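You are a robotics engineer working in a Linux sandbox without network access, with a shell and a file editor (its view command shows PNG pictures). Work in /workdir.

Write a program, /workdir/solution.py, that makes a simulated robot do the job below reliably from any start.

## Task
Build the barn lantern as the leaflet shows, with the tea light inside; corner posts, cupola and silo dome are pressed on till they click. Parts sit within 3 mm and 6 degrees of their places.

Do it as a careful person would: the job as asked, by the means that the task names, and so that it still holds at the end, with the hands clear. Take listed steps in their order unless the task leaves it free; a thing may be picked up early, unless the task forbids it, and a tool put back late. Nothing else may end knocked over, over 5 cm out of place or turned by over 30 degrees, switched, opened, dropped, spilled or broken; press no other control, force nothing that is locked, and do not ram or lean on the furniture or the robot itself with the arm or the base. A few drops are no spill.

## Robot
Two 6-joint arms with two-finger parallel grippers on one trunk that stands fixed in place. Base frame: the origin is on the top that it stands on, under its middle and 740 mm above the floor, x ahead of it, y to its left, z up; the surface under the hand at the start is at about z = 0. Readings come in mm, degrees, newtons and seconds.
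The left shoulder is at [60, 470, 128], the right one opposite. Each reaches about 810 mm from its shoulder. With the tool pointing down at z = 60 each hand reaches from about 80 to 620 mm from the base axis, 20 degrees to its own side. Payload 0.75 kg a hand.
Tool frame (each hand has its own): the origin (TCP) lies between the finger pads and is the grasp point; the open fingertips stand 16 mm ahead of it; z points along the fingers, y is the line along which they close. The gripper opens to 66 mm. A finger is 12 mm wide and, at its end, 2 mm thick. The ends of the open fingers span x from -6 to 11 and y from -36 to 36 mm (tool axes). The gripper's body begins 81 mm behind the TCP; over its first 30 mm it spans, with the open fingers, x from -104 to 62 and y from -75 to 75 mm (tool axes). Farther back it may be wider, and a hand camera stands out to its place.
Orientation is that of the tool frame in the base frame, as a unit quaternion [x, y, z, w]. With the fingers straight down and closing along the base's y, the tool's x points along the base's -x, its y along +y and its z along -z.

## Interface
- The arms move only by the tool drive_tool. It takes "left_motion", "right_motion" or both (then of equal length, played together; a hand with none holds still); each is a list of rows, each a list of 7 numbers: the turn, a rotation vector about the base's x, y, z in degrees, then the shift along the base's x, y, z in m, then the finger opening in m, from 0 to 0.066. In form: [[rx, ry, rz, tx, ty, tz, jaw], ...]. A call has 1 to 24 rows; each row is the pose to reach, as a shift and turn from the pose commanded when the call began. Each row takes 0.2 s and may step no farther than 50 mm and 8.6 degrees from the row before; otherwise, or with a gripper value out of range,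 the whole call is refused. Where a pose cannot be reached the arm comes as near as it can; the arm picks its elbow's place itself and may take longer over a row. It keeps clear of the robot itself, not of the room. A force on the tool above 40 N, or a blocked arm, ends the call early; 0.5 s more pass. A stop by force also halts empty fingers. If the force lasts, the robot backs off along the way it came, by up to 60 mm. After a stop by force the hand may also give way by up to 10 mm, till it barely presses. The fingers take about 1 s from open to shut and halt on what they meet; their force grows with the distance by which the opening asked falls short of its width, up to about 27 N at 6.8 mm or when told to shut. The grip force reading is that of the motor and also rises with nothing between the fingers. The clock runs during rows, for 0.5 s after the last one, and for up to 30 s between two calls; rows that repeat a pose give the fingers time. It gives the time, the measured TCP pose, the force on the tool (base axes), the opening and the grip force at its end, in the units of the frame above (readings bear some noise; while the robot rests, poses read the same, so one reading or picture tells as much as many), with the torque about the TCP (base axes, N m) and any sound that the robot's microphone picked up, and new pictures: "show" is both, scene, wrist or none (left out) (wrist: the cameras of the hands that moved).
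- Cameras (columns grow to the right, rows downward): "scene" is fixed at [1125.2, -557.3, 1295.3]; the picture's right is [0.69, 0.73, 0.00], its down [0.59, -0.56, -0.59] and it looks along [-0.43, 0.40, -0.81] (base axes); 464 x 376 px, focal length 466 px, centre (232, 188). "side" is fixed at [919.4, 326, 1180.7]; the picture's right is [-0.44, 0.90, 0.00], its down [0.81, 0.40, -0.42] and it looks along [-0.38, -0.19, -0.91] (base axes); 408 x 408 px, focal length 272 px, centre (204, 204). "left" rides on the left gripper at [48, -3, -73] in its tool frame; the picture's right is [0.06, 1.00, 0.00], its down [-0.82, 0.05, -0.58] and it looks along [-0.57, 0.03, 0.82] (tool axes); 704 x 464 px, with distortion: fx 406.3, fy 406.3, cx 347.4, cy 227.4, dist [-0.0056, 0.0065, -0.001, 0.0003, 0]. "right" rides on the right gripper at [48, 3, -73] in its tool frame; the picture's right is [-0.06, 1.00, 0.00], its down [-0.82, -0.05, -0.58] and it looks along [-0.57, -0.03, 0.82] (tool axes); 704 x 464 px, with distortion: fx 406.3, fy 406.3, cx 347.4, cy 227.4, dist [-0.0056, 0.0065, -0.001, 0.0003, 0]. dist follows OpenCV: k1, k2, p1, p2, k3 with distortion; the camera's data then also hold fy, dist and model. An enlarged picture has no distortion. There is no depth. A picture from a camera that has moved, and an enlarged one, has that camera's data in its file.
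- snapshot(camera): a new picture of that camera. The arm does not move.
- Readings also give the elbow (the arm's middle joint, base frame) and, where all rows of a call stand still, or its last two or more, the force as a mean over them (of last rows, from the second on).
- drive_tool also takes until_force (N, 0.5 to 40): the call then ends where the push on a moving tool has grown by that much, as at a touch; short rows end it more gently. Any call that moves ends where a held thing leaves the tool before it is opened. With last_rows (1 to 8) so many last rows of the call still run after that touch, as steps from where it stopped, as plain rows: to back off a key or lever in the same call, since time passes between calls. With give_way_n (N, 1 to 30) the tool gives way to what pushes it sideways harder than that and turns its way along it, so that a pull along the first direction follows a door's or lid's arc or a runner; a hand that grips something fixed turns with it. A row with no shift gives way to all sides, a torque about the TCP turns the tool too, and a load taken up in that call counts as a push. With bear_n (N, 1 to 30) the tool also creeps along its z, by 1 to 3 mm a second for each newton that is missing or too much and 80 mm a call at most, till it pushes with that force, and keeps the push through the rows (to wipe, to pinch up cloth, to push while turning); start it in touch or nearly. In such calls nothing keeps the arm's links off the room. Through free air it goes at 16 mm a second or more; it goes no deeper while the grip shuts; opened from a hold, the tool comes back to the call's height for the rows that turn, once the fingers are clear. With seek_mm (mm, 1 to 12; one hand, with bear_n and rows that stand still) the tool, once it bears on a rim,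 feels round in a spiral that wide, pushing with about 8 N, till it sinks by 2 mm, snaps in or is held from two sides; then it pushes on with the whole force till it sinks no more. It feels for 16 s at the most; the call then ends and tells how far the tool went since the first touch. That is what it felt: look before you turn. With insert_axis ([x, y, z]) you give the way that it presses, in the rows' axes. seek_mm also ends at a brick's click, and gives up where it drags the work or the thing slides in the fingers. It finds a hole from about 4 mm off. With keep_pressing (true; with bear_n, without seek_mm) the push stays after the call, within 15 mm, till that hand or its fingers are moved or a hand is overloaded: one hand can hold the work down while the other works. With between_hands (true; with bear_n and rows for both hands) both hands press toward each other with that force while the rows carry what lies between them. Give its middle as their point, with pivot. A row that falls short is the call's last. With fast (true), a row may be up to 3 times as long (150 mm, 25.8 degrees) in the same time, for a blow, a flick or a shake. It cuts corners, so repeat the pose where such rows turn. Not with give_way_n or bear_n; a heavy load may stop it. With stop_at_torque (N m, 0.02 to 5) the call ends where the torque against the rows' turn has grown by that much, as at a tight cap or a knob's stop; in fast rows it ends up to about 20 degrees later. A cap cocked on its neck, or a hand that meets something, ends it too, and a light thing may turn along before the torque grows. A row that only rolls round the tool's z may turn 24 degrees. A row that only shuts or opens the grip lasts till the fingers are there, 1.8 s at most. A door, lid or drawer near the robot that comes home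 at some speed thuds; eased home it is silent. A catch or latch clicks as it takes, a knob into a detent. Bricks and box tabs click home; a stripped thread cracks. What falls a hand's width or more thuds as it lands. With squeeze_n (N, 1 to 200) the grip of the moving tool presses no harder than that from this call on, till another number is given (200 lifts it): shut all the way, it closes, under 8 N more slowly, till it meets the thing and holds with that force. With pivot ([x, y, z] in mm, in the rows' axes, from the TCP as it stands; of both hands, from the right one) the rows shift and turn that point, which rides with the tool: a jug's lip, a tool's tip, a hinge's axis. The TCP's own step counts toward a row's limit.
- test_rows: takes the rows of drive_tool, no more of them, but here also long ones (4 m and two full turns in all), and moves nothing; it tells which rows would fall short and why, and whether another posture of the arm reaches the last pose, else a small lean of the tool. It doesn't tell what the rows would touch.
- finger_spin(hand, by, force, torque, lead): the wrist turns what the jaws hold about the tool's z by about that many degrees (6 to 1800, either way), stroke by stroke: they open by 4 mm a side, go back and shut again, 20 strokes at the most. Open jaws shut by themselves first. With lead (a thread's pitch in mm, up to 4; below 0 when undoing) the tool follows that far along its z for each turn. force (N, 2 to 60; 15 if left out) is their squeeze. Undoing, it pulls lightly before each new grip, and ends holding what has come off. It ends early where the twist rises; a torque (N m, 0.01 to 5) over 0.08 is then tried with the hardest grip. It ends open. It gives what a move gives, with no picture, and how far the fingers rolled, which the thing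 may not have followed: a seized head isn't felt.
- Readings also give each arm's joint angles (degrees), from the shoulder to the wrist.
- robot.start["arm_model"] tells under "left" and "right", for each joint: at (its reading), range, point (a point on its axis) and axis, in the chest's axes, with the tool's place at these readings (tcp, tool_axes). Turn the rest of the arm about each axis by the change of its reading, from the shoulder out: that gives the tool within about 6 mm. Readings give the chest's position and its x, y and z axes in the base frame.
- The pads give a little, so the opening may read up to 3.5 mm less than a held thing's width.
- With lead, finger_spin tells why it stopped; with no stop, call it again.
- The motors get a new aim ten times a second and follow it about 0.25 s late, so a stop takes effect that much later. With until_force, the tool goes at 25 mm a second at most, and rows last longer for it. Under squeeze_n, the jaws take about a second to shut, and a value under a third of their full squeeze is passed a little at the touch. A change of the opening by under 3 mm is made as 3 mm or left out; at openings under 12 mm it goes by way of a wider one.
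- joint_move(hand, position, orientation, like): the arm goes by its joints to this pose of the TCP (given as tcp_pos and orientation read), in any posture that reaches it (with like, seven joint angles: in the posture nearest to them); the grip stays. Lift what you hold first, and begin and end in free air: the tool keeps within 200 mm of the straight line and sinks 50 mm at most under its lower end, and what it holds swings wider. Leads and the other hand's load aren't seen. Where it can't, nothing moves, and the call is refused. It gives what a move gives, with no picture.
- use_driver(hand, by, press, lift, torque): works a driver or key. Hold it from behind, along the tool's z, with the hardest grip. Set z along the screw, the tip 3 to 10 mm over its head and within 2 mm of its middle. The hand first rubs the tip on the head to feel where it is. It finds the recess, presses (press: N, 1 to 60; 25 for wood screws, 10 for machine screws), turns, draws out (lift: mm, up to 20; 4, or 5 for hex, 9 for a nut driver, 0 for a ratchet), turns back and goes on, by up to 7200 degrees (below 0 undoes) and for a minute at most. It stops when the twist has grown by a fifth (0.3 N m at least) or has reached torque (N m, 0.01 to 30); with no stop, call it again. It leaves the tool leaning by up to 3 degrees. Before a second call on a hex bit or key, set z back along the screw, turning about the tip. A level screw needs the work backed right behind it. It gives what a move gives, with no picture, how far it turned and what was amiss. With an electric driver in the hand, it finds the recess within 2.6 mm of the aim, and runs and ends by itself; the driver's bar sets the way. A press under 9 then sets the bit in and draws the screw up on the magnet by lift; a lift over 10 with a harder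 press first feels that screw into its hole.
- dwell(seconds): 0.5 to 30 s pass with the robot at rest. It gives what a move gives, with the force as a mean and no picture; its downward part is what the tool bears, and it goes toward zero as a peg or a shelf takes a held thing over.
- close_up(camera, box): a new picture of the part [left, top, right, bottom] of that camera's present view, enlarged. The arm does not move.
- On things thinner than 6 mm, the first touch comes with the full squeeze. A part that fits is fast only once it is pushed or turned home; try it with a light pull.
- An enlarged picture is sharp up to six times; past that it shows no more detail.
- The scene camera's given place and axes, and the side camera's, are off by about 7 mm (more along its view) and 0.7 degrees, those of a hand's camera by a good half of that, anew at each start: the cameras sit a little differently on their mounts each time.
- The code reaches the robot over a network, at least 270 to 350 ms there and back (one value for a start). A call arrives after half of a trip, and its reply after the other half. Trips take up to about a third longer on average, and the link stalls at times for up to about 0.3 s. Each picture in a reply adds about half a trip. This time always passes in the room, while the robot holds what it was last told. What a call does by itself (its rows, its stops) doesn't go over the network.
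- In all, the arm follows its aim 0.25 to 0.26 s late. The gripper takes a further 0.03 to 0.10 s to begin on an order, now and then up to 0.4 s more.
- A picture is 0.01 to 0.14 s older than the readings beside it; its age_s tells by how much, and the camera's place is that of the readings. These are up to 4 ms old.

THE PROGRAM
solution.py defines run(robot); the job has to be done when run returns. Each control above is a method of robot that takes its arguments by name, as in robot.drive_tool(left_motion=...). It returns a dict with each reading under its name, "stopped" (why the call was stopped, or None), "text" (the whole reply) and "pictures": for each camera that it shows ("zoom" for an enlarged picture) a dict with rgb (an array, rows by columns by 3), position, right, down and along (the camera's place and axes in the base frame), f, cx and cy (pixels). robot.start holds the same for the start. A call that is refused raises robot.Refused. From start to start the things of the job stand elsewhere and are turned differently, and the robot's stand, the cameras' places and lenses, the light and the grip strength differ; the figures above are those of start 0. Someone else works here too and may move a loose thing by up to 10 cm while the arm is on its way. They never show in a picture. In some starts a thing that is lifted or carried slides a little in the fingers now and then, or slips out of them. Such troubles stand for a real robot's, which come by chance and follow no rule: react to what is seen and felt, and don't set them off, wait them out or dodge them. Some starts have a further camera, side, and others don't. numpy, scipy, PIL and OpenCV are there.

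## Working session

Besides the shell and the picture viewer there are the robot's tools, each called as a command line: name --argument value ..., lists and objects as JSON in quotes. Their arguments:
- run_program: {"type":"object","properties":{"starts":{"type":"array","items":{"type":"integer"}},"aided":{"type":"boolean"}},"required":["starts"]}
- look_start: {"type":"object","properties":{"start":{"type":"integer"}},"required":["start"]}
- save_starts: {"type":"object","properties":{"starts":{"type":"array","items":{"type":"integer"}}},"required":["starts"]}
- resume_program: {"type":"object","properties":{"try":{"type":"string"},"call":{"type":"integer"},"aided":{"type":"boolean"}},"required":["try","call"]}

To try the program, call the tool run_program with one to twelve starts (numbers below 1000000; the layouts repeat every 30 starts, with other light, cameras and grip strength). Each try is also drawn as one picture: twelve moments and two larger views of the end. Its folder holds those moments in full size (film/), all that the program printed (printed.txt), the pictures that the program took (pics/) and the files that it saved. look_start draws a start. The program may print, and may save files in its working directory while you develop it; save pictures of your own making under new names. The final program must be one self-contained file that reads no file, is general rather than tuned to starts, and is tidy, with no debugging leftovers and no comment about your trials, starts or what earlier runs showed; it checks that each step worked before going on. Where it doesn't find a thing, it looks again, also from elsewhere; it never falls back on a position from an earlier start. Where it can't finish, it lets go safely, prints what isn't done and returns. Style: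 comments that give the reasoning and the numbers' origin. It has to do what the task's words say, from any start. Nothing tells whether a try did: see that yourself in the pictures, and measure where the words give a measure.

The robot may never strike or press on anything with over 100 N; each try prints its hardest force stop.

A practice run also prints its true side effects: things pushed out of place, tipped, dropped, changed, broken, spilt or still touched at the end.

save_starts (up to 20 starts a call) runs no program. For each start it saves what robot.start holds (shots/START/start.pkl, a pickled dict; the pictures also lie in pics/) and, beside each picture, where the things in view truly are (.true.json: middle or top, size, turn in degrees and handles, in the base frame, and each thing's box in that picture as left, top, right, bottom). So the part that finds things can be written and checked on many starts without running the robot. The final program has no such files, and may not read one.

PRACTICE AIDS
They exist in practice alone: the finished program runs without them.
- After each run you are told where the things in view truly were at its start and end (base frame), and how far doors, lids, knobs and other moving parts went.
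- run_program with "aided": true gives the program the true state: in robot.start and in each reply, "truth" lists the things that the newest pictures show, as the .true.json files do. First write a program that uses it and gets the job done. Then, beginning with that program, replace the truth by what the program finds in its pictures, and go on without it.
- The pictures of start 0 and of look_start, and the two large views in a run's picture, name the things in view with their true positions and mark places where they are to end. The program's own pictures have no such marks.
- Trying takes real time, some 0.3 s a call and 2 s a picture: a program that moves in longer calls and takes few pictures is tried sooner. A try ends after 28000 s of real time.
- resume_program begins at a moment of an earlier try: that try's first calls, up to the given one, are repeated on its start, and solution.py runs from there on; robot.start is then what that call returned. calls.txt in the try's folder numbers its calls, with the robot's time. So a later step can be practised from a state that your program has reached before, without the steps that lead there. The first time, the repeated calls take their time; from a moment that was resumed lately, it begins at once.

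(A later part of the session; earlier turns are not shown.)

View /workdir/tmp/a.png

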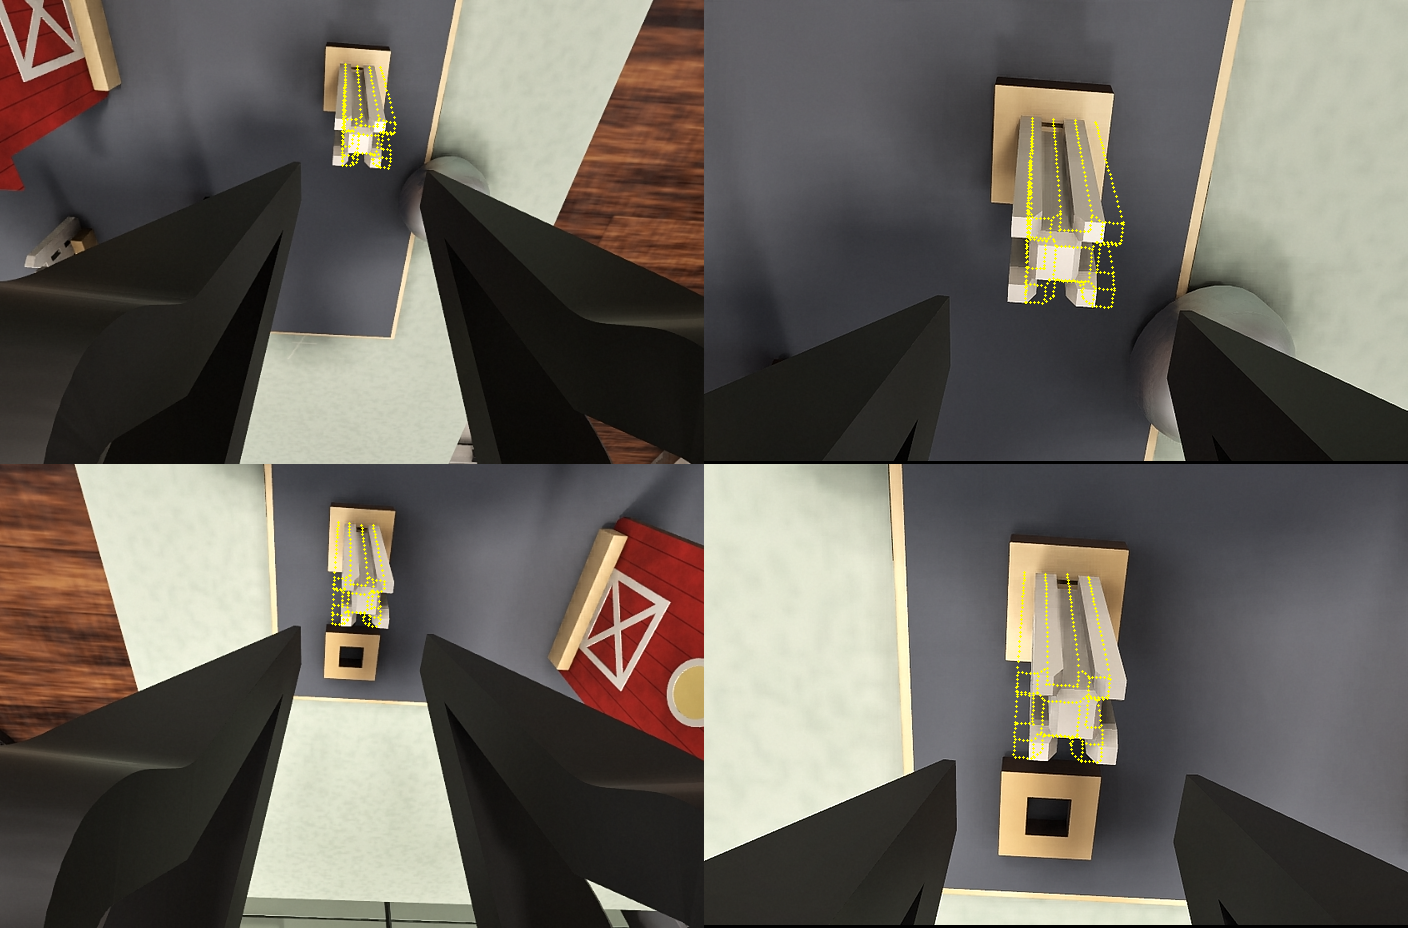

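```bash
cd /workdir && cat src/06_arm.py src/07_hand.py src/08_bench.py
```

```text
class Arm:
    """Moves one arm to true poses, although its joints are soft, stick and are read with offsets."""
    GIVE = np.array([0.8, 0.216, 0.252, 1.1, 0.7, 2.0])   # degrees by which a joint yields to 1 N m
    STICK = np.array([0.3, 0.18, 0.1, 0.08, 0.05, 0.3])   # degrees by which it trails when unloaded
    RUB = 0.45                                            # its friction grows by this share of the load

    def __init__(self, robot, name):
        self.robot, self.name = robot, name
        self.link = Linkage(robot.start["arm_model"][name], np.array(robot.start["chest position"]))
        self.offsets, self.root = np.zeros(6), np.eye(4)  # the joints' reading errors, and how its foot is off
        self.learnt = np.zeros((3, 6))  # the lag beyond the model, for each way a joint can go
        self.read(robot.start)
        self.jaw = min(self.gap, 66.0)
        self.aim = self.link.tool(self.q - self.lag(self.q, np.zeros(6, int)))
        self.aim_known = False

    def read(self, reply):
        get = lambda key: reply[self.name + "_" + key]
        self.reading = pose(get("tcp_pos"), Rotation.from_quat(get("orientation")).as_matrix())
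        self.q = self.link.solve(self.reading)[0]
        self.gap, self.force = get("finger_gap"), np.array(get("contact_force"))
        self.stop = reply.get("stopped") or next((reply[key] for key in reply if "out of reach" in key), None)

    def place(self, q):
        return self.root @ self.link.tool(q + self.offsets)

    @property
    def tool(self):
        return self.place(self.q)

    def solve(self, T):
        q, room = self.link.solve(inv(self.root) @ T)
        return q - self.offsets, room

    def lag(self, q, way, force=(0, 0, 0), at=(0, 0, 0)):
        """How far the joints rest off their aim after going that way (1, -1, or 0 to stay put)."""
        sag = self.GIVE * self.link.torques(q, force, at)
        return sag - way * (self.STICK + self.RUB * np.abs(sag)) + self.learnt[way, np.arange(6)]

    def play(self, aims, **options):
        """Sends joint aims as rows, with more rows in between where a step is too long."""
        poses, before = [], self.link.solve(self.aim)[0]
        for q in aims:
            step = untwist(inv(self.link.tool(before)) @ self.link.tool(q))
            n = int(max(np.linalg.norm(step[:3]) / 40, np.linalg.norm(step[3:]) / 7.5)) + 1
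            poses += [self.link.tool(x) for x in np.linspace(before, q, n + 1)[1:]]
            before = q
        for i in range(0, len(poses), 24):
            rows = [[*untwist(T @ inv(self.aim))[3:], *(T - self.aim)[:3, 3] / 1000, self.jaw / 1000]
                    for T in poses[i:i + 24]]
            self.read(self.robot.drive_tool(**{self.name + "_motion": np.array(rows).tolist()}, **options))
            self.aim = poses[i:i + 24][-1]
            if self.stop:
                self.aim, self.aim_known = self.link.tool(self.q - self.lag(self.q, np.zeros(6, int))), False
                return False
        return True

    def find_aim(self):
        """Rows count from the last aim, which isn't told; a joint move sets it outright."""
        self.read(self.robot.joint_move(hand=self.name, position=self.aim[:3, 3].tolist(),
                                        orientation=Rotation.from_matrix(self.aim[:3, :3]).as_quat().tolist(),
                                        like=self.link.to_reading(self.q)))
        self.aim_known = True

    def follow(self, path, push=0.0, still=0.03, **options):
        """Leads the joints along a path, each aimed ahead by as much as it will trail.

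        With push, they are aimed further by as much as they yield when the fingertips press down so hard.
        """
        aims, before = [], self.q
        for q in path:
            way = (np.sign(q - before) * (np.abs(q - before) > still)).astype(int)
            aims.append(q - self.lag(q, way, push * UP, PAD))
            before = np.where(way != 0, q, before)
        self.way = way
        return self.play(aims, **options)

    def straight(self, T, step=8.0, **options):
        start = self.tool
        v = untwist(inv(start) @ T)
        n = int(max(np.linalg.norm(v[:3]) / step, np.linalg.norm(v[3:]) / 5)) + 1
        return self.follow([self.solve(start @ twist(v * (i + 1) / n))[0] for i in range(n)], **options)

    def settle(self, T, at=PAD, within=0.8):
        """Corrects until a point of the tool is about that near its place, and tells whether it is.

        Every move scatters by more than half a millimetre, so each try is content with a little less.
        """
        goal = self.solve(T)[0]
        for patience in np.linspace(1, 4, 14):
            self.learnt[self.way, np.arange(6)] += np.clip(0.3 * (self.q - goal), -0.15, 0.15) * (self.way != 0)
            if np.linalg.norm((apply(self.tool, at) - apply(T, at)) * (1, 1, 0.6)) < within * patience:
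                return True
            self.follow([goal])
        return False

    def fingers(self, jaw, **options):
        self.jaw = float(np.clip(jaw, 0, 66))
        self.play([self.link.solve(self.aim)[0]], **options)


# ----------------------------------------------------------------------------
# Hands: an arm with its body and camera, which finds its way among the things
# ----------------------------------------------------------------------------

class Setback(Exception):
    """Something didn't go as planned; a fresh look and another try may help."""


def separation(these, those, enough=30.0):
    """The least distance between two sets of bodies, less what they are grown by."""
    least, those = enough, [(b, inv(b.world)) for b in those]
    for a in these:
        A = a.world
        for b, back in those:
            T, spare = back @ A, a.grow + b.grow
            reach = (np.abs(T[:3, :3]) @ (a.shape.high - a.shape.low) + b.shape.high - b.shape.low) / 2
            if (np.abs(apply(T, a.shape.middle) - b.shape.middle) - reach).max() - spare < least:
                least = min(least, b.shape.distance(apply(T, a.shape.cloud)).min() - spare,
                            a.shape.distance(apply(inv(T), b.shape.cloud)).min() - spare)
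    return least


def gripper(tool, gap):
    """The two fingers and the palm on a tool frame."""
    return [Frame(shift(0, side * gap / 2, 0), tool, FINGERS[side], 0.5) for side in (-1, 1)] + [
        Frame(np.eye(4), tool, PALM, 3)]


class Camera:
    def __init__(self, robot, name, frame):
        self.robot, self.name = robot, name
        self.lens = View(robot.start["pictures"][name], frame)

    def take(self, point=None, half=0.0):
        """A new picture: all of it, or enlarged to show half mm on every side of a point."""
        share = 1 if point is None else max(2 * half * self.lens.scale(point) / self.lens.size[1], 1 / 6)
        if share > 0.8:
            return self.robot.snapshot(camera=self.name)["pictures"][self.name]
        size = np.round(self.lens.size * share)
        corner = np.clip(np.round(self.lens.project([point])[0] - size / 2), 0, self.lens.size - size)
        box = [int(edge) for edge in (*corner, *(corner + size))]
        return self.robot.close_up(camera=self.name, box=box)["pictures"]["zoom"]


class Hand(Arm):
    PACE = np.array([3.5, 3.5, 4.5, 7, 7, 7])  # degrees a row; about 180 mm a second at the tool
    MARGIN = 25.0                              # at that pace it strays from its way by up to 15 mm

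    def __init__(self, robot, name, bench):
        self.frame, self.bench, self.load = Frame(np.eye(4)), bench, None
        super().__init__(robot, name)
        self.told_mount = inv(self.reading) @ camera_pose(robot.start["pictures"][name])
        self.mount = Frame(self.told_mount, self.frame)
        self.camera = Camera(robot, name, self.mount)
        # Above its own side of the table, where it hides nothing and is in nobody's way.
        self.rest = self.solve(shift(330, 1.1 * self.link.shoulder[1], 280) @ turn("y", 180))[0]

    def read(self, reply):
        super().read(reply)
        self.frame.local = self.tool
        self.bench.clicked |= any(word in str(reply.get("heard")) for word in ("snap", "click"))

    def play(self, aims, **options):
        """As the arm's, but a stop or a lost load is a setback."""
        stop = None if super().play(aims, **options) else self.stop
        if stop and self.load:
            super().play([self.link.solve(self.aim)[0]] * 6)  # time for empty fingers to shut
        if self.load and self.gap < 1.5:
            part = self.drop_load()
            fall = apply(part.world, part.shape.cloud)[:, 2].min() - self.bench.ground(part.middle[None])[0]
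            part.local, part.doubted = shift(0, 0, -max(fall, 0)) @ part.local, True
            raise Setback(f"the {part.name} has slipped out of the {self.name} hand")
        if stop:
            raise Setback(f"the {self.name} arm has stopped: {stop}")

    def sink(self, home, at, pushes, until=-2.5):
        """Leads a point of the tool straight down toward its place at the pose home, or to a height above that.

        Whenever it doesn't get on, the next of the pushes is used. It ends at a click. Returns the height left.
        """
        height = lambda: (apply(self.tool, at) - apply(home, at))[2]
        for push in pushes:
            while (before := height()) > until and not self.bench.clicked:
                step = 2 if before < until + 14 else 6
                self.straight(shift(0, 0, before - step) @ home, 3, push=push)
                if before - height() < 0.7:
                    break
        return height()

    def drop_load(self):
        part, self.load = self.load, None
        part.put(part.world)
        return part

    def bodies(self, q=None, gap=None):
        """The arm's pieces, and what it carries, as they stand now or would at q."""
        q = self.q if q is None else q
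        shoulder, elbow, _, tool = (self.root @ T for T in self.link.links(q + self.offsets))
        load = [Frame(tool @ self.load.local, None, self.load.shape)] if self.load else []
        return [*gripper(Frame(tool), self.gap if gap is None else gap),
                Frame(elbow, None, FOREARM, 4), Frame(shoulder, None, UPPER_ARM, 4), *load]

    def clearance(self, q, gap=None, ignore=(), enough=30.0):
        things = [body for body in self.bench.obstacles() if body not in ignore]
        if self.other not in ignore:
            things += [Frame(body.world, None, body.shape, body.grow + 10) for body in self.other.bodies()]
        return separation(self.bodies(q, gap), things, enough)

    def strain(self, T):
        """How awkward these tool poses are for the arm: 0 is easy, infinite is out of reach."""
        q, room = self.solve(T)
        cost = (np.clip(10 - room, 0, None) / 8) ** 2 + (q[..., 3] / 85) ** 4
        cramped = (q[..., 2] > 150) | (q[..., 1] < -55)  # the hand would come near its own arm
        behind = np.abs(q[..., 0]) > 88                  # there the robot's trunk stands
        return np.where((room < 1) | (np.abs(q[..., 3]) > 110) | cramped | behind, np.inf, cost)

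    def way_out(self, q, gap):
        """Short straight steps from a tight spot to where the hand is free. The list begins with q."""
        T, first = self.place(q), self.clearance(q, gap)
        back, inward = -T[:3, 2], unit((self.link.shoulder - T[:3, 3]) * (1, 1, 0))
        ways = [(min(first, self.MARGIN), [q])]
        for direction in (UP, back, UP + back, 2 * UP + inward, UP + 2 * inward) if first < self.MARGIN else ():
            path, room = [q], first
            while len(path) < 12 and room < self.MARGIN:
                P = pose(12 * len(path) * unit(direction)) @ T
                path = path + [self.solve(P)[0]]
                room, before = self.clearance(path[-1], gap), room
                if self.strain(P) == np.inf or room < min(first, before, 12) - 1.5:
                    break
                ways.append((min(room, self.MARGIN), path))
        return max(ways, key=lambda way: way[0] - len(way[1]) / 2)[1]

    def route(self, goal):
        """Joint angles along a free way to goal: out of a tight spot, over raised points if need be, and in."""
        def raised(q, up, back):
            T = self.place(q)
            inward = unit((self.link.shoulder - T[:3, 3]) * (1, 1, 0))
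            return np.r_[self.solve(pose(up * UP + back * inward) @ T)[0][:3], q[3:]]

        gap = max(self.gap, self.jaw)
        if self.clearance(goal, gap) < -3:
            return None
        way_out, way_in = self.way_out(self.q, gap), self.way_out(goal, gap)[::-1]
        ends = way_out[-1], way_in[0]
        first, last = (self.clearance(q, gap) for q in ends)
        lifts = [None, (50, 0), (30, 80), (100, 40), (90, 150), (170, 110), (170, 220)]
        ways = [[ends[0], *[raised(q, *lift) for q, lift in zip(ends, pair) if lift], ends[1]]
                for pair in itertools.product(lifts, lifts)]
        rows = lambda way: np.r_[0, np.cumsum(np.abs(np.diff(way, axis=0) / self.PACE).max(1))]
        for margin, way in itertools.product((self.MARGIN, 12), sorted(ways, key=lambda way: rows(way)[-1])):
            marks = rows(way) * self.MARGIN / margin  # a narrow way is taken more slowly
            n = int(marks[-1]) + 3
            pace = np.minimum(np.minimum(np.arange(n), np.arange(n)[::-1]) + 1, 3)  # eased at both ends
            at = np.cumsum(pace) / pace.sum() * marks[-1]
            path = np.array([np.interp(at, marks, joint) for joint in np.transpose(way)]).T
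            # Near its ends a way need only be as free as they are.
            need = np.minimum(margin, np.minimum(first + 3 * at, last + 3 * (marks[-1] - at))) - 2
            if path[:, 2].min() > min(25, self.q[2] - 1) and all(
                    self.clearance(q, gap, enough=least) >= least for q, least in zip(path, need)):
                return [*way_out[1:], *path, *way_in[1:]]
        return None

    def travel(self, goal):
        path = self.route(goal)
        if path is None and (aside := self.other.route(self.other.rest)):
            self.other.follow(aside)
            path = self.route(goal)
        if path is None:
            raise Setback(f"the {self.name} hand finds no free way")
        self.learnt *= 0.5  # it holds only in part for another posture
        self.follow(path)

    def park(self):
        if np.abs(self.q - self.rest).max() > 5:
            self.travel(self.rest)
        if not self.aim_known:
            self.find_aim()

    def look(self, point=None, halves=(0.0,)):
        """Views from this hand. Their camera hangs on a frame of its own, the tool as it stood then."""
        pictures = [self.camera.take(point, half) for half in halves]
        self.q = self.link.solve(camera_pose(pictures[-1]) @ inv(self.told_mount))[0]
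        self.frame.local = self.tool
        camera = Frame(self.mount.local, Frame(self.tool))
        return [View(picture, camera, self.bench.screens()) for picture in pictures]

    def viewpoints(self, point, distances, elevations):
        """Postures that show a point between the open fingers: joint angles, their cost and the camera's place."""
        holds = np.array([turn("z", 90 + roll) @ shift(0, 0, -d) @ turn("x", nod) @ inv(self.mount.local)
                          for roll in steps(75, 25) for d in distances for nod in (-14, 0, 14)])
        sights = np.array([pose(point) @ turn("z", a) @ turn("y", 90 + e)
                           for a in range(0, 360, 15) for e in elevations])
        T = (sights[:, None] @ holds).reshape(-1, 4, 4)
        cost = self.strain(T) + np.resize([0, 0.2, 0.7], len(T))
        T = T[cost < 2]
        return self.solve(T)[0], cost[cost < 2], (T @ self.mount.local)[:, :3, 3]


# ----------------------------------------------------------------------------
# The bench: where everything is believed to be
# ----------------------------------------------------------------------------

class Thing(Frame):
    def __init__(self, name, shape=None, grow=-0.15):
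        self.name, self.kind = name, KIT.get(name)
        self.known = False    # it has been found
        self.doubted = False  # it is to be looked for before the work goes on
        super().__init__(np.eye(4), None, shape or self.kind.shape, grow)


class Seat(Frame):
    """Where a part belongs. Once filled it follows its part, and so do the seats on top of it."""

    def __init__(self, name, parent, local, earlier=(), entry=None):
        self.name, self.kind, self.part, self.entry = name, KIT[name], None, entry or KIT[name].entry
        self.earlier = earlier  # the seats of the leaflet's steps before this one's
        self.home, self.clicked, self.presses = local, False, 0
        super().__init__(local, parent, self.kind.shape)

    @property
    def done(self):
        """Whether no more is to be done for it; what three full presses leave silent is reported at the end."""
        return bool(self.part) and (self.clicked or not self.kind.clicks or self.presses >= 3)

    def alike(self, T):
        """Of the poses in which the part looks as it does at T, the one nearest to this seat's."""
        if self.kind.ways == Kind.ROUND:
            return T @ turn("z", yaw_of(inv(T) @ self.world))
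        return max(T @ self.kind.spins, key=lambda S: (S * self.world)[:3, :3].sum())

    def holds(self, part):
        """Whether the part sits in its place. The job allows 3 mm and 6 degrees; some is kept for measuring errors."""
        error = inv(self.parent.world @ self.home) @ self.alike(part.world)
        off = apply(error, self.shape.middle) - self.shape.middle
        return np.linalg.norm(off) < 2.6 and abs(yaw_of(error)) < 4 and np.linalg.norm(untwist(error)[3:]) < 5.5

    def fill(self, part):
        self.put(self.parent.world @ self.home if self.clicked else self.alike(part.world), self.parent)
        self.part, part.parent, part.local = part, self, np.eye(4)

    def clear(self):
        self.part.put(self.part.world)
        self.part, self.local = None, self.home


class Bench:
    def __init__(self, robot):
        self.table = Frame(np.eye(4), None, blocks((-500, 1500, -1500, 1500, -100, 0), spacing=3000), 0)
        self.base, self.leaflet = Thing("base"), Thing("leaflet", leaflet_shape(), 8)
        self.trays = {side: Thing("tray", tray_shape(side)) for side in (-1, 1)}
        self.parts = [Thing(name) for step in LEAFLET for name, _, _ in step]
        self.steps, self.seats, frames = [], [], {"base": self.base}
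        for step in LEAFLET:
            self.steps.append([Seat(name, frames[under], local, self.seats) for name, under, local in step])
            self.seats = self.seats + self.steps[-1]
            frames[self.seats[-1].name] = self.seats[-1]
        self.expected = []
        self.daring = 0.0     # by so many mm plans may pass things more closely than usual
        self.clicked = False  # a click has been heard since this was cleared
        self.hands = [Hand(robot, name, self) for name in ("right", "left")]
        for hand, other in (self.hands, self.hands[::-1]):
            hand.other = other

    @contextlib.contextmanager
    def keeping_high(self):
        """While it isn't known where things stand, the hands stay above the tallest part."""
        self.table.local = shift(0, 0, 100)
        try:
            yield
        finally:
            self.table.local = np.eye(4)

    @contextlib.contextmanager
    def expecting(self, seats):
        """For so long, plans count these seats as filled already."""
        before, self.expected = self.expected, self.expected + [seat for seat in seats if not seat.part]
        try:
            yield
        finally:
            self.expected = before

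    def park(self):
        for hand in sorted(self.hands, key=lambda hand: np.abs(hand.q - hand.rest).max()):
            hand.park()

    def free_hand(self, point):
        """The hand on that side of the table, unless it holds something."""
        hand = self.hands[int(point[1] > 0)]
        return hand.other if hand.load else hand

    def things(self):
        return [t for t in (self.base, self.leaflet, *self.trays.values(), *self.parts) if t.known]

    def obstacles(self):
        return [self.table, *self.expected] + [t for t in self.things() if all(t is not hand.load for hand in self.hands)]

    def screens(self):
        return [body for hand in self.hands for body in hand.bodies()[:5]]

    def lantern(self):
        return [self.base] + [seat.part for seat in self.seats if seat.part]

    def next_seats(self):
        """What is left of the leaflet's first unfinished step."""
        return next(filter(None, ([seat for seat in step if not seat.done] for step in self.steps)), [])

    def loose(self, name=None):
        return [p for p in self.parts if p not in self.lantern() and name in (None, p.name)]

    def flats(self):
        return [self.table, self.base, *self.trays.values()]

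    def ground(self, places):
        """The height of the table, tray or base under these places."""
        heights = np.zeros(len(places))
        for thing, top in [(self.base, YARD)] + [(tray, FELT) for tray in self.trays.values()]:
            if thing.known:
                probes = np.c_[places[:, :2], np.full(len(places), 4.0)]
                heights[thing.shape.distance(apply(inv(thing.world), probes)) < 0] = top
        return heights
```

```bash
cd /workdir && cat src/10_plan.py
```

```text
# ----------------------------------------------------------------------------
# Planning. Pointing straight down, a hand barely reaches the middle of the table, so it pinches
# a part at a slant that suits both the place where it lies and its seat.
# ----------------------------------------------------------------------------

APPROACH = 45.0   # the fingers come from so far back along their own line
HOVER = 14.0      # a part arrives so far above the mouth of its seat
LIFT = 22.0       # enough to draw a part out of its holder, or to swing the base over a tray's edge
AWKWARD = 3.0     # the cost of a slant of 43 degrees at both ends; worth looking for another way
HOPELESS = 9.0

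# The part goes to seat.world @ spin, which for the finished lantern is the same as seat.world.
Plan = collections.namedtuple("Plan", "cost hand part seat grasp spin")


def effort(hand, T, lift):
    """The cost of working at these tool poses, drawing back from them and lifting from them."""
    tilt = np.degrees(np.arccos(np.clip(-T[..., 2, 2], -1, 1)))
    lean = np.degrees(np.arcsin(np.clip(T[..., 2, 1], -1, 1)))
    strain = hand.strain(np.array([T, shift(0, 0, lift) @ T, T @ shift(0, 0, -APPROACH)])).max(0)
    return (tilt / 35) ** 2 + (lean / 20) ** 2 + strain


def crowding(gap):
    """The cost of passing things so closely. Poses are good to about 2 mm, and the shapes have 1 to spare."""
    return np.inf if gap < -1 else (max(12 - gap, 0) / 8) ** 2 + max(2 - gap, 0)


def crowding_at(hand, part, at, grasp, lift):
    """The cost of how closely the open hand comes to things at a part with pose at, behind and above it."""
    T, flats = at @ grasp.tool, [body for body in hand.bench.flats() if body is not part]
    # The fingertips have to come close to the part and to what it stands on, whose height is known well.
    least = 2 + 4 * separation(gripper(Frame(T), grasp.opening), [Frame(at, None, part.shape), *flats], 3)
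    for P in T, T @ shift(0, 0, -APPROACH), T @ shift(0, 0, -APPROACH / 2), shift(0, 0, lift) @ T:
        if crowding(least + hand.bench.daring) < HOPELESS:
            least = min(least, hand.clearance(hand.solve(P)[0], grasp.opening, [part, hand.other, *flats], 12))
    return crowding(least + hand.bench.daring)


def best_grasp(hand, part, start, seat):
    """The cheapest way for this hand to take the part at pose start and to put it into the seat."""
    kind = part.kind
    ends = (start, LIFT), (seat.world, seat.entry + HOVER)
    costs = np.array([effort(hand, at @ kind.tools, lift) for at, lift in ends])
    checked = set()
    while True:  # clearances take long to work out, so only the favourites are checked
        sums = costs.min(2).sum(0) + kind.costs
        row = sums.argmin()
        take, put = costs[:, row].argmin(1)
        doubts = {(0, row, take), (1, row, put)} - checked
        if not doubts or sums[row] >= HOPELESS:
            return Plan(min(sums[row], HOPELESS), hand, part, seat, kind.grasp(row, take), kind.spins[put - take])
        with hand.bench.expecting(seat.earlier):
            for end, _, way in doubts:
                costs[end, row, way] += crowding_at(hand, part, ends[end][0], kind.grasp(row, way), ends[end][1])
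        checked |= doubts


def cheapest(plans):
    return min(plans, key=lambda plan: plan.cost)


def best_plan(bench, part, start, seat):
    return cheapest(best_grasp(hand, part, start, seat) for hand in bench.hands)


def next_plan(bench, seats):
    """Shares out the parts among one step's empty seats, and returns the plan to do first."""
    parts = [part for part in bench.loose() if part.known and part.name in [seat.name for seat in seats]]
    plans = [[part.name == seat.name and best_plan(bench, part, part.world, seat) for seat in seats] for part in parts]
    pairs = linear_sum_assignment([[plan.cost ** 2 if plan else 1e4 for plan in row] for row in plans])
    chosen = [plans[i][j] for i, j in zip(*pairs)]
    chosen = [plan for plan in chosen if plan.cost < AWKWARD] or [cheapest(chosen)]

    def hindered(plan):
        with bench.expecting(seat for seat in seats if seat is not plan.seat):
            return best_grasp(plan.hand, plan.part, plan.part.world, plan.seat).cost

    return max(chosen, key=hindered)  # first the one that the others would be most in the way of


def best_press(bench, part):
    """The hand and its pose on the part that suit best to press it home with the fingertips."""
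    height, gap = part.kind.clicks
    # Slanted fingertips, 10 mm wide, touch with their lower corner.
    tools = np.array([spin @ flat(0, 0, height, 45) @ turn("y", 180 - slant) @ shift(-PAD[0] - 4 * np.sign(slant), 0, -16)
                      for spin in part.kind.spins for slant in steps(40, 5)])
    ways = []
    for hand in bench.hands:
        costs = effort(hand, part.world @ tools, LIFT)
        ways += [(costs[i] + crowding(hand.clearance(hand.solve(part.world @ tools[i])[0], gap, [part, hand.other])),
                  hand, Grasp(tools[i], 0, gap)) for i in np.argsort(costs)[:40] if costs[i] < HOPELESS]
    cost, *best = min(ways, key=lambda way: way[0], default=[HOPELESS])
    if cost >= HOPELESS:
        raise Setback(f"no hand can press the {part.name} on")
    return best


def sweep(points, poses, things):
    """For each pose, how near the points of a body in that pose come to the things."""
    least, middle = np.full(len(poses), 30.0), points.mean(0)
    radius = np.linalg.norm(points - middle, axis=1).max()
    for thing in things:
        T = inv(thing.world) @ poses
        near = thing.shape.distance(T[:, :3, :3] @ middle + T[:, :3, 3]) < radius + least
        P = points @ np.swapaxes(T[near, :3, :3], 1, 2) + T[near, None, :3, 3]
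        gaps = thing.shape.distance(P.reshape(-1, 3)).reshape(P.shape[:2]).min(1) - thing.grow
        least[near] = np.minimum(least[near], gaps)
    return least


def passes_leaflet(hand, T):
    """For many tool poses at once, whether the forearm and the hand keep clear of the leaflet."""
    leaflet, link = hand.bench.leaflet, hand.link
    q = hand.solve(T)[0] + hand.offsets
    elbow = T.copy()
    elbow[:, :3, :3] = Rotation.from_euler("ZYX", np.c_[q[:, 0], q[:, 1] + q[:, 2] - 90, q[:, 3]], True).as_matrix()
    elbow[:, :3, 3] -= link.hand * T[:, :3, 2] + link.fore * elbow[:, :3, 0]
    ridge = leaflet.shape.cloud[leaflet.shape.cloud[:, 2] > 250]
    return ((sweep(ridge, np.linalg.inv(elbow) @ leaflet.world, [Frame(np.eye(4), None, FOREARM, leaflet.grow)]) > 10)
            & (sweep(PALM.corners, T, [leaflet, hand.bench.table]) > 6))


def one_end(hand, part, at, lift):
    """For every other way of holding the part, what it costs with the part at this pose."""
    kind = part.kind
    costs, best = effort(hand, at @ kind.tools, lift), np.full(len(kind.tools), HOPELESS)
    for row in np.flatnonzero(kind.slants % 10 == 0):
        for way in np.argsort(costs[row]):
            if costs[row, way] < min(best[row] - 0.3, 5):
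                best[row] = min(best[row], costs[row, way] + crowding_at(hand, part, at, kind.grasp(row, way), lift))
    return np.tile((best + kind.costs)[:, None], kind.ways)


def other_end(hand, kind, known, poses, lift):
    """Roughly the cost of a whole move whose other end is at each of many poses."""
    best = np.full(len(poses), HOPELESS)
    for row, way in sorted(zip(*np.nonzero(known < HOPELESS)), key=known.__getitem__):
        if way % (kind.ways // 12 + 1) == 0:
            worth = np.flatnonzero(known[row, way] < best - 0.2)
            T = poses[worth] @ kind.tools[row, way]
            cost = known[row, way] + effort(hand, T, lift)
            if (good := cost < best[worth] - 0.1).any():
                good[good] = passes_leaflet(hand, T[good])
                best[worth[good]] = cost[good]
    return best


def hemmed_in(bench, part, seat):
    """Whether the part will be much harder to take once the lantern has been built up to its seat."""
    least = lambda: min(one_end(hand, part, part.world, LIFT).min() for hand in bench.hands)
    now = least()
    with bench.expecting(seat.earlier):
        return least() > now + 1.5


def free_spots(bench, part):
    """Level spots with room for the part. What lies between the trays, the leaflet and the arms is surely table."""
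    radius = part.shape.radius
    table = np.vstack([apply(t.world, t.shape.corners) for t in (bench.leaflet, *bench.trays.values())]
                      + [hand.link.shoulder for hand in bench.hands])
    rim = ConvexHull(table[:, :2]).equations
    spots = lattice(np.arange(180, 720, 25), steps(550, 25), [0])
    spots = spots[(spots[:, :2] @ rim[:, :2].T + rim[:, 2]).max(1) < -radius]
    spots[:, 2] = bench.ground(spots)
    spots = spots[spots[:, 2] < YARD]
    disc = np.vstack([np.c_[circle(r), np.full(40, 7)] for r in np.arange(radius + 15, 0, -8)])
    spots = np.array([pose(spot) for spot in spots])
    spots = spots[sweep(disc, spots, [thing for thing in bench.things() if thing is not part]) > 5]
    return [S for S in spots if np.ptp(bench.ground(apply(S, 0.8 * disc))) == 0]


def detours(bench, part, seat):
    """Plans to set the part down on a free spot, from where a better grip takes it on to its seat."""
    kind = part.kind
    turns = [resting(kind.shape, turn("z", yaw) @ R) for R in kind.rests[1 - kind.stands:3] for yaw in range(0, 360, 30)]
    poses = np.array([S @ R for S in free_spots(bench, part) for R in turns]).reshape(-1, 4, 4)
    legs = [np.minimum(*[other_end(hand, kind, one_end(hand, part, at, lift), poses, LIFT) for hand in bench.hands])
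            for at, lift in ((part.world, LIFT), (seat.world, seat.entry + HOVER))]
    plans, rough = [], np.hypot(*np.maximum(legs, 0))
    while len(plans) < 12 and rough.min(initial=HOPELESS) < min([HOPELESS] + [plan.cost - 0.5 for plan in plans]):
        spot = Seat(part.name, None, poses[rough.argmin()], entry=LIFT - HOVER)
        there, on = best_plan(bench, part, part.world, spot), best_plan(bench, part, spot.world, seat)
        plans.append(there._replace(cost=np.hypot(max(there.cost, 0), on.cost)))
        rough[np.linalg.norm((poses - spot.world)[:, :2, 3], axis=1) < 45] = np.inf
    return plans


def first_seat(bench, part, seat):
    """A flat hand reaches the vane's pin from few sides, so a lying vane first goes on in the turn that suits."""
    if part.name != "vane" or part.world[2, 2] > 0.5:
        return seat
    holds = (part.kind.costs < 0) & ((part.world @ part.kind.tools)[:, 0, 2, 2] < -0.7)  # by the hub, from above
    taking = {hand: one_end(hand, part, part.world, LIFT).min() for hand in bench.hands}

    def cost(perch):
        in_two = min(max(taking[hand], 0) + one_end(hand, part, perch.world, LIFT)[holds].min() for hand in bench.hands)
        return (in_two + min(best_plan(bench, part, part.world, perch).cost, in_two + 3)
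                + best_plan(bench, part, perch.world, seat).cost / 2)

    return min((Seat(part.name, seat.parent, seat.home @ R, seat.earlier) for R in yawed(0, 180, 15)), key=cost)


# ----------------------------------------------------------------------------
# Where the base should stand: both arms have to reach it, and a wall or the fence
# can only be pinched at a slant within its own plane, so its turn matters too.
# ----------------------------------------------------------------------------

GRID = (np.arange(300, 700, 20), np.arange(-300, 301, 10), np.arange(0, 360, 15))  # x, y, yaw


def outlook(bench, steps_left, stances):
    """The squared cost of each of these steps, with the base at each stance."""
    def cost(part, seat):
        kind, best = part.kind, []
        for hand in bench.hands:
            # What can stand on the table can make a detour, and is then taken at any moderate slant.
            known = np.minimum(taking[part, hand], 2 + (kind.slants[:, None] / 30) ** 2 if kind.stands else HOPELESS)
            for row, way in zip(*np.nonzero(known < AWKWARD + 2)) if kind.ways < Kind.ROUND else ():
                grasp = kind.grasp(row, way)
                known[row, way] += crowding(separation(gripper(Frame(seat.world @ grasp.tool), grasp.opening), seat.earlier, 12))
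            best.append(other_end(hand, kind, known, stances @ inv(bench.base.world) @ seat.world, seat.entry + HOVER))
        return np.minimum(*best) ** 2

    costs, taking = np.zeros((len(steps_left), len(stances))), {}
    for k, step in enumerate(steps_left):
        for name in sorted({seat.name for seat in step}):
            seats = [seat for seat in step if seat.name == name]
            parts = [part for part in bench.loose(name) if part.known]
            taking.update({(p, hand): one_end(hand, p, p.world, LIFT) for p in parts for hand in bench.hands})
            table = [[cost(part, seat) for seat in seats] for part in parts]
            costs[k] += np.min([sum(row[j] for row, j in zip(table, order))
                                for order in itertools.permutations(range(len(seats)))], axis=0)
        for part, _ in taking:  # by the next step these have left their places
            part.known = False
    for part, _ in taking:
        part.known = True
    return costs


def base_moves(bench):
    """The moves that bring the base to its best stance for now: for each the hand, the grasp and the base's path.

    Also tells whether it should be moved again before some later step.
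    """
    base, cells = bench.base, lattice(*GRID)
    here = np.r_[base.world[:2, 3], yaw_of(base.world) % 360]
    start = np.abs(cells - here).sum(1).argmin()
    stances = np.array([flat(x, y, 0, yaw) for x, y, yaw in cells + here - cells[start]])
    others = [thing for thing in bench.things() if thing not in bench.lantern()]
    sole = np.vstack([lattice(steps(98, 7), [-68, 68], [4]), lattice([-98, 98], steps(68, 6.8), [4]),
                      lattice(steps(75, 25), steps(50, 25), [4])])
    clear = lambda height, things, margin: sweep(sole + height * UP, stances, things) > margin
    parts = [thing for thing in others if thing in bench.parts]
    lies = (clear(0, others, 4) & clear(0, parts, 16) & clear(12, parts, 16)) | (np.arange(len(cells)) == start)
    # While it is empty it may be lifted over the trays' edges; later it is only slid.
    swings = clear(LIFT - 4, others, 8) & clear(LIFT, parts, 16) if len(bench.lantern()) == 1 else lies
    free = np.flatnonzero(lies | swings)
    stances, lies, start, n = stances[free], lies[free], np.searchsorted(free, start), len(free)
    spots = np.c_[cells[free, :2] / (20, 10), 3.83 * np.cos(np.radians(cells[free, 2:] - (0, 90)))]
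    a, b = cKDTree(spots).query_pairs(1.8, output_type="ndarray").T  # on this scale each step of the grid is 1

    # A graph with one layer for the base lying free, and one for each way of holding it. Each edge has
    # a cost, and a number of steps for which it stays open before the lantern grows into the hand's way.
    steps_left = [seats for step in bench.steps if (seats := [seat for seat in step if not seat.part])]
    holds, edges = [None], [np.zeros((0, 4))]
    for hand, row in itertools.product(bench.hands, np.flatnonzero(np.isin(base.kind.slants, steps(45, 15)))):
        grasp = base.kind.grasp(row, 0)
        fingers, T = gripper(Frame(base.world @ grasp.tool), grasp.opening), stances @ grasp.tool
        lasts = sum(separation(fingers, [*bench.lantern()[1:], *step[0].earlier]) > 8 for step in steps_left)
        cost, q = effort(hand, T, LIFT), hand.solve(T)[0]
        if lasts and (good := cost < AWKWARD).any():
            good[good] = passes_leaflet(hand, T[good]) & (sweep(PALM.cloud[::6], T[good], others) > 15)
            joined = good[a] & good[b] & (np.abs(q[a] - q[b]).max(1) < 40)
            layer, at = n * len(holds), np.flatnonzero(good & lies)
            edges += [np.c_[at, layer + at, 0.4 + 0.15 * cost[at], np.full(len(at), lasts)],
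                      np.c_[layer + a, layer + b, 0.01 * np.linalg.norm(spots[a] - spots[b], axis=1),
                            np.where(lies[a] & lies[b], lasts, 1)][joined]]
            holds.append((hand, grasp))
    edges, goal = np.vstack(edges), n * len(holds)

    def ways_on(k, ends, prices):
        """For each node the least cost of moving on to one of the ends and paying its price, and the next node."""
        i, j, weights, _ = edges[edges[:, 3] > k].T
        care = 1 + 3 * len(steps_left[k][0].earlier) ** 0.5  # the more it carries, the less gladly it is moved
        graph = csr_matrix((np.r_[care * weights, prices], (np.r_[i, [goal] * len(ends)], np.r_[j, ends])), (goal + 1,) * 2)
        return dijkstra(graph, False, goal, True)

    near = np.flatnonzero(np.isfinite(ways_on(0, [start], [1])[0][:n]))
    costs, rest = outlook(bench, steps_left, stances[near]) + 1, np.zeros(n)
    for k in reversed(range(len(costs))):
        rest, onward = ways_on(k, near, costs[k] + rest[near])
    nodes = [start]
    while onward[nodes[-1]] != goal:
        nodes.append(onward[nodes[-1]])
    runs = [(holds[layer], np.array(list(run)) % n) for layer, run in itertools.groupby(nodes, lambda node: node // n)]
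    moves = [(*hold, shift(0, 0, 0 if lies[run].all() else LIFT) @ stances[run]) for hold, run in runs if hold]
    return moves, rest[nodes[-1]] < costs[:, near == nodes[-1]].sum() - 0.1
```

```bash
cd /workdir && cat dev/mkcases.py dev/cases.py dev/fake.py | cut -c1-260; cat src/01_geom.py
```

```text
# mkcases.py SRC run: replays a run with its own code and saves the inputs of gauge and check_base
import sys
_s=open('/workdir/dev/lib.py').read().replace('/workdir/src/',sys.argv[1]+'/'); exec(_s)
_s=open('/workdir/dev/replay.py').read(); exec(_s[_s.index('class Replay'):])
run_=sys.argv[2]; r=Replay(run_); C=[]
def vdump(v,b):
    sh={id(FINGERS[-1]):'F-',id(FINGERS[1]):'F+',id(PALM):'P',id(FOREARM):'A',id(UPPER_ARM):'U'}
    return dict(pic={k:x for k,x in v.picture.items() if k!='rgb'},cam=id(v.camera),local=v.camera.local,tool=v.camera.parent and v.camera.parent.local,screens=[(s.world,sh[id(s.shape)],s.grow) for s in v.screens])
def dump(kind,b,views,part=None,seat=None,guesses=()):
    T=[]
    for e in r.L[r.i-len(views)+1:r.i+1] if len(views)<3 else r.L[r.i-4:r.i+1]:
        if e['pics'] and e.get('truth'): T=e['truth']+[t for t in T if t['name'] not in [u['name'] for u in e['truth']]]
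    C.append(dict(kind=kind,run=run_,call=r.i,views=[vdump(v,b) for v in views],truth=T,things=[(t.world,t.known) for t in (b.base,b.leaflet,*b.trays.values(),*b.parts)],
      seats=[(b.parts.index(x.part),x.clicked,x.local) if x.part else None for x in b.seats],hands=[dict(offsets=h.offsets,root=h.root,q=h.q,gap=h.gap,m=h.mount.local,load=h.load and b.parts.index(h.load)) for h in b.hands],
      part=part and b.parts.index(part),seat=seat and (b.seats.index(seat) if seat.parent else seat.world),guesses=list(guesses)))
_g=Eyes.gauge
def gauge(s,views,part,seat=None,guesses=()):
    dump('gauge',s.bench,views,part,seat,guesses); return _g(s,views,part,seat,guesses)
Eyes.gauge=gauge
_i=Eyes.inspect
def inspect(s,hand,bodies):
    v=_i(s,hand,bodies)
    if bodies[0] is s.bench.base: dump('base',s.bench,v)
    return v
Eyes.inspect=inspect
_h=open('/workdir/dev/hook.py').read(); exec(_h[_h.index('def restore'):_h.index('def b_fill')])
SS=pickle.load(open(f'/workdir/runs/{run_}/states.pkl','rb'))
for n,S in SS.items():
    B=Builder(r); restore(B,S); r.i=n
    try:
        seats=B.bench.next_seats(); B.base_to_move=len(B.bench.lantern())==1; B.look_round(seats); B.fill_one(seats)
    except (AssertionError,IndexError,KeyError) as e: print('diverged',n,e)
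    except Setback as e: pass
pickle.dump(C,open(f'/workdir/data/cases/{run_}.pkl','wb')); print(run_,len(C),r.i,len(r.L))
exec(open('/workdir/dev/fake.py').read())
NAMES['barn yard base']='base'
def cases(*runs): return [c for r in runs for f in sorted(glob.glob(f'/workdir/data/cases/{r}.pkl')) for c in pickle.load(open(f,'rb'))]
_B=Builder(FakeRobot(0))
def setup(c):
    B=_B; b=B.bench; sh={'F-':FINGERS[-1],'F+':FINGERS[1],'P':PALM,'A':FOREARM,'U':UPPER_ARM}
    for t,(T,k) in zip((b.base,b.leaflet,*b.trays.values(),*b.parts),c['things']): t.put(T); t.known=k; t.doubted=False
    for x,i in zip(b.seats,c['seats']):
        x.part,x.clicked,x.local=None,False,x.home
        if i: x.clicked=i[1]; x.fill(b.parts[i[0]])
    for h,d in zip(b.hands,c['hands']):
        h.offsets,h.root,h.q,h.gap=d['offsets'],d['root'],d['q'],d['gap']; h.mount.local=d['m']; h.frame.local=h.tool; h.load=None
        if d['load'] is not None: h.load=b.parts[d['load']]; h.load.put(h.load.world,h.frame)
    cams={}; V=[]
    for v in c['views']:
        cam=cams.setdefault(v['cam'],Frame(v['local'],None if v['tool'] is None else Frame(v['tool'])))
        V.append(View(dict(v['pic'],rgb=cv2.imread(v['pic']['file'])[...,::-1].copy()),cam,[Frame(T,None,sh[k],g) for T,k,g in v['screens']]))
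    part=None if c['part'] is None else b.parts[c['part']]; s=c['seat']
    seat=None if s is None else b.seats[s] if np.ndim(s)==0 else Seat(part.name,None,s,entry=8)
    return B,V,part,seat
def tr_of(c,p):
    L=[t for t in c['truth'] if NAMES.get(t['name'])==p.name]
    return min(L,key=lambda t:np.linalg.norm(p.middle-t['centre'])) if L else None
def relerr(c,b,p):
    tb,tp=tr_of(c,b.base),tr_of(c,p)
    if not(tb and tp): return np.full(3,np.nan)
    return apply(inv(b.base.world),p.middle)-apply(inv(flat(*tb['centre'][:2],0,tb['yaw'])),tp['centre'])
def show(V,seen,bodies,f='/workdir/tmp/m.jpg',s=1.0):
    ims=[]
    for v in V:
        im=np.zeros((464,704,3),'u1'); im[:v.size[1],:v.size[0]]=v.rgb[:464,:704,::-1]
        for b in seen:
            for u in v.outline(b,bodies,6,2000)[1]: cv2.circle(im,tuple(int(round(a*16)) for a in u),12,(0,255,255) if b is seen[0] else (255,255,0),-1,cv2.LINE_AA,4)
        ims.append(im)
    im=cv2.resize(np.hstack(ims),None,fx=s,fy=s,interpolation=cv2.INTER_AREA)
    if f: cv2.imwrite(f,im)
    return im
exec(open('/workdir/dev/lib.py').read()); exec(open('/workdir/dev/truth.py').read())
NAMES={'barn rear wall':'rear wall','led tea light':'tea light','barn silo':'silo','barn door wall':'door wall','barn cupola':'cupola','picket fence':'fence','fish weather vane':'vane','barn side wall':'side wall','silo dome':'dome','barn corner post':'post','
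class FakeRobot:
    Refused=ValueError
    def __init__(s,n): s.start=pickle.load(open(f'/workdir/shots/{n}/start.pkl','rb'))
def fake_bench(n,seed=0):
    rng=np.random.default_rng(seed*100+n); r=FakeRobot(n); b=Bench(r); T=truth(n)
    for h in b.hands: h.q=h.rest.copy(); h.frame.local=h.tool
    t=[t for t in T if 'base' in t['name']][0]; b.base.local=flat(*t['centre'][:2],0,t['yaw']); b.base.known=True
    for side,ts in zip((-1,1),tray_parts(T)):
        w=ts[0]; b.trays[side].local=flat(*w['centre'][:2],FELT,w['yaw'])@inv(tray_layout(side)[0][1]); b.trays[side].known=True
    for t in T:
        if t['name'] in NAMES:
            p=[p for p in b.parts if p.name==NAMES[t['name']] and not p.known][0]; p.known=True
            R=turn('z',t['yaw']+180*(p.name=='vane'))
            if t['tilt']>2: R=turn('z',rng.uniform(0,360))@turn('x' if p.name=='vane' else 'y',t['tilt']) if p.name!='roof' else R
            p.local=pose(t['centre'])@R@pose(-p.shape.middle)
    p=r.start['pictures']['scene']; v=View(p,Frame(camera_pose(p))); fl=[15,15,.01,.01,.01,5]
    e=search([v],b.base,[turn('z',yaw_of(b.base.local))],b.base.local[:3,3]+lattice(steps(60,6),steps(60,6),[0]),fl,[],6)[0][2][:3,3]-b.base.local[:3,3]
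    b.leaflet.local=pose(-e)@search([v],b.leaflet,[turn('z',y) for y in steps(30,3)],lattice(290+steps(130,7),steps(220,7),[0]),fl,[],6,250)[0][2]; b.leaflet.known=True
    for name in os.environ.get('LIE','').split(','):
      for p in b.loose(name or '-'):
        home=p.middle
        for _ in range(300 if p.known else 0):
            c=home+rng.normal(0,12,3); c[2]=b.ground(c[None])[0]
            p.local=pose(c)@resting(p.shape,turn('z',rng.uniform(0,360))@p.kind.rests[rng.integers(1,len(p.kind.rests))])
            if separation([p],[t for t in b.things() if t is not p and t not in b.flats()])>3 and separation([p],b.flats())>-.5 and np.ptp(b.ground(apply(p.world,p.shape.corners)))==0: break
    return b
def plan_view(b,extra=(),s=.5):
    im=np.full((int(800*s),int(1300*s),3),255,'u1')
    for bodies,col in ((b.things(),(0,0,0)),(extra,(0,0,255))):
        for t in bodies:
            for p in t.shape.pieces:
                P=apply(t.world,p); cv2.polylines(im,[cv2.convexHull((np.c_[650-P[:,1],780-P[:,0]]*s*8).astype(np.int32))],1,col,1,cv2.LINE_AA,3)
    return im
import collections
import contextlib
import itertools

import cv2
import numpy as np
from scipy.optimize import least_squares, linear_sum_assignment
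from scipy.sparse import csr_matrix
from scipy.sparse.csgraph import connected_components, dijkstra
from scipy.spatial import ConvexHull, cKDTree
from scipy.spatial.transform import Rotation

# ----------------------------------------------------------------------------
# Poses: 4 x 4 matrices; millimetres and degrees throughout
# ----------------------------------------------------------------------------

UP = np.array([0.0, 0.0, 1.0])


def unit(v):
    v = np.asarray(v, float)
    return v / np.maximum(np.linalg.norm(v, axis=-1, keepdims=True), 1e-12)


def pose(p=(0, 0, 0), R=np.eye(3)):
    T = np.eye(4)
    T[:3, :3], T[:3, 3] = R, p
    return T


def shift(x, y, z):
    return pose((x, y, z))


def turn(axis, degrees):
    """A turn about "x", "y" or "z"."""
    c, s = np.cos(np.radians(degrees)), np.sin(np.radians(degrees))
    i, j = {"x": (1, 2), "y": (2, 0), "z": (0, 1)}[axis]
    T = np.eye(4)
    T[i, i], T[i, j], T[j, i], T[j, j] = c, -s, s, c
    return T


def flat(x, y, z, yaw):
    return shift(x, y, z) @ turn("z", yaw)


def inv(T):
    return pose(-T[:3, :3].T @ T[:3, 3], T[:3, :3].T)


def apply(T, points):
    return np.asarray(points, float) @ T[:3, :3].T + T[:3, 3]


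def twist(v):
    """The pose of a shift v[:3] and a rotation vector v[3:]."""
    return pose(v[:3], cv2.Rodrigues(np.radians(np.asarray(v[3:], float)))[0])


def untwist(T):
    return np.r_[T[:3, 3], Rotation.from_matrix(T[:3, :3]).as_rotvec(degrees=True)]


def angle_between(a, b):
    return np.degrees(np.arccos(np.clip(unit(a) @ unit(b), -1, 1)))


def yaw_of(T):
    return np.degrees(np.arctan2(T[1, 0], T[0, 0]))


def wrap(degrees):
    return (degrees + 180) % 360 - 180
```

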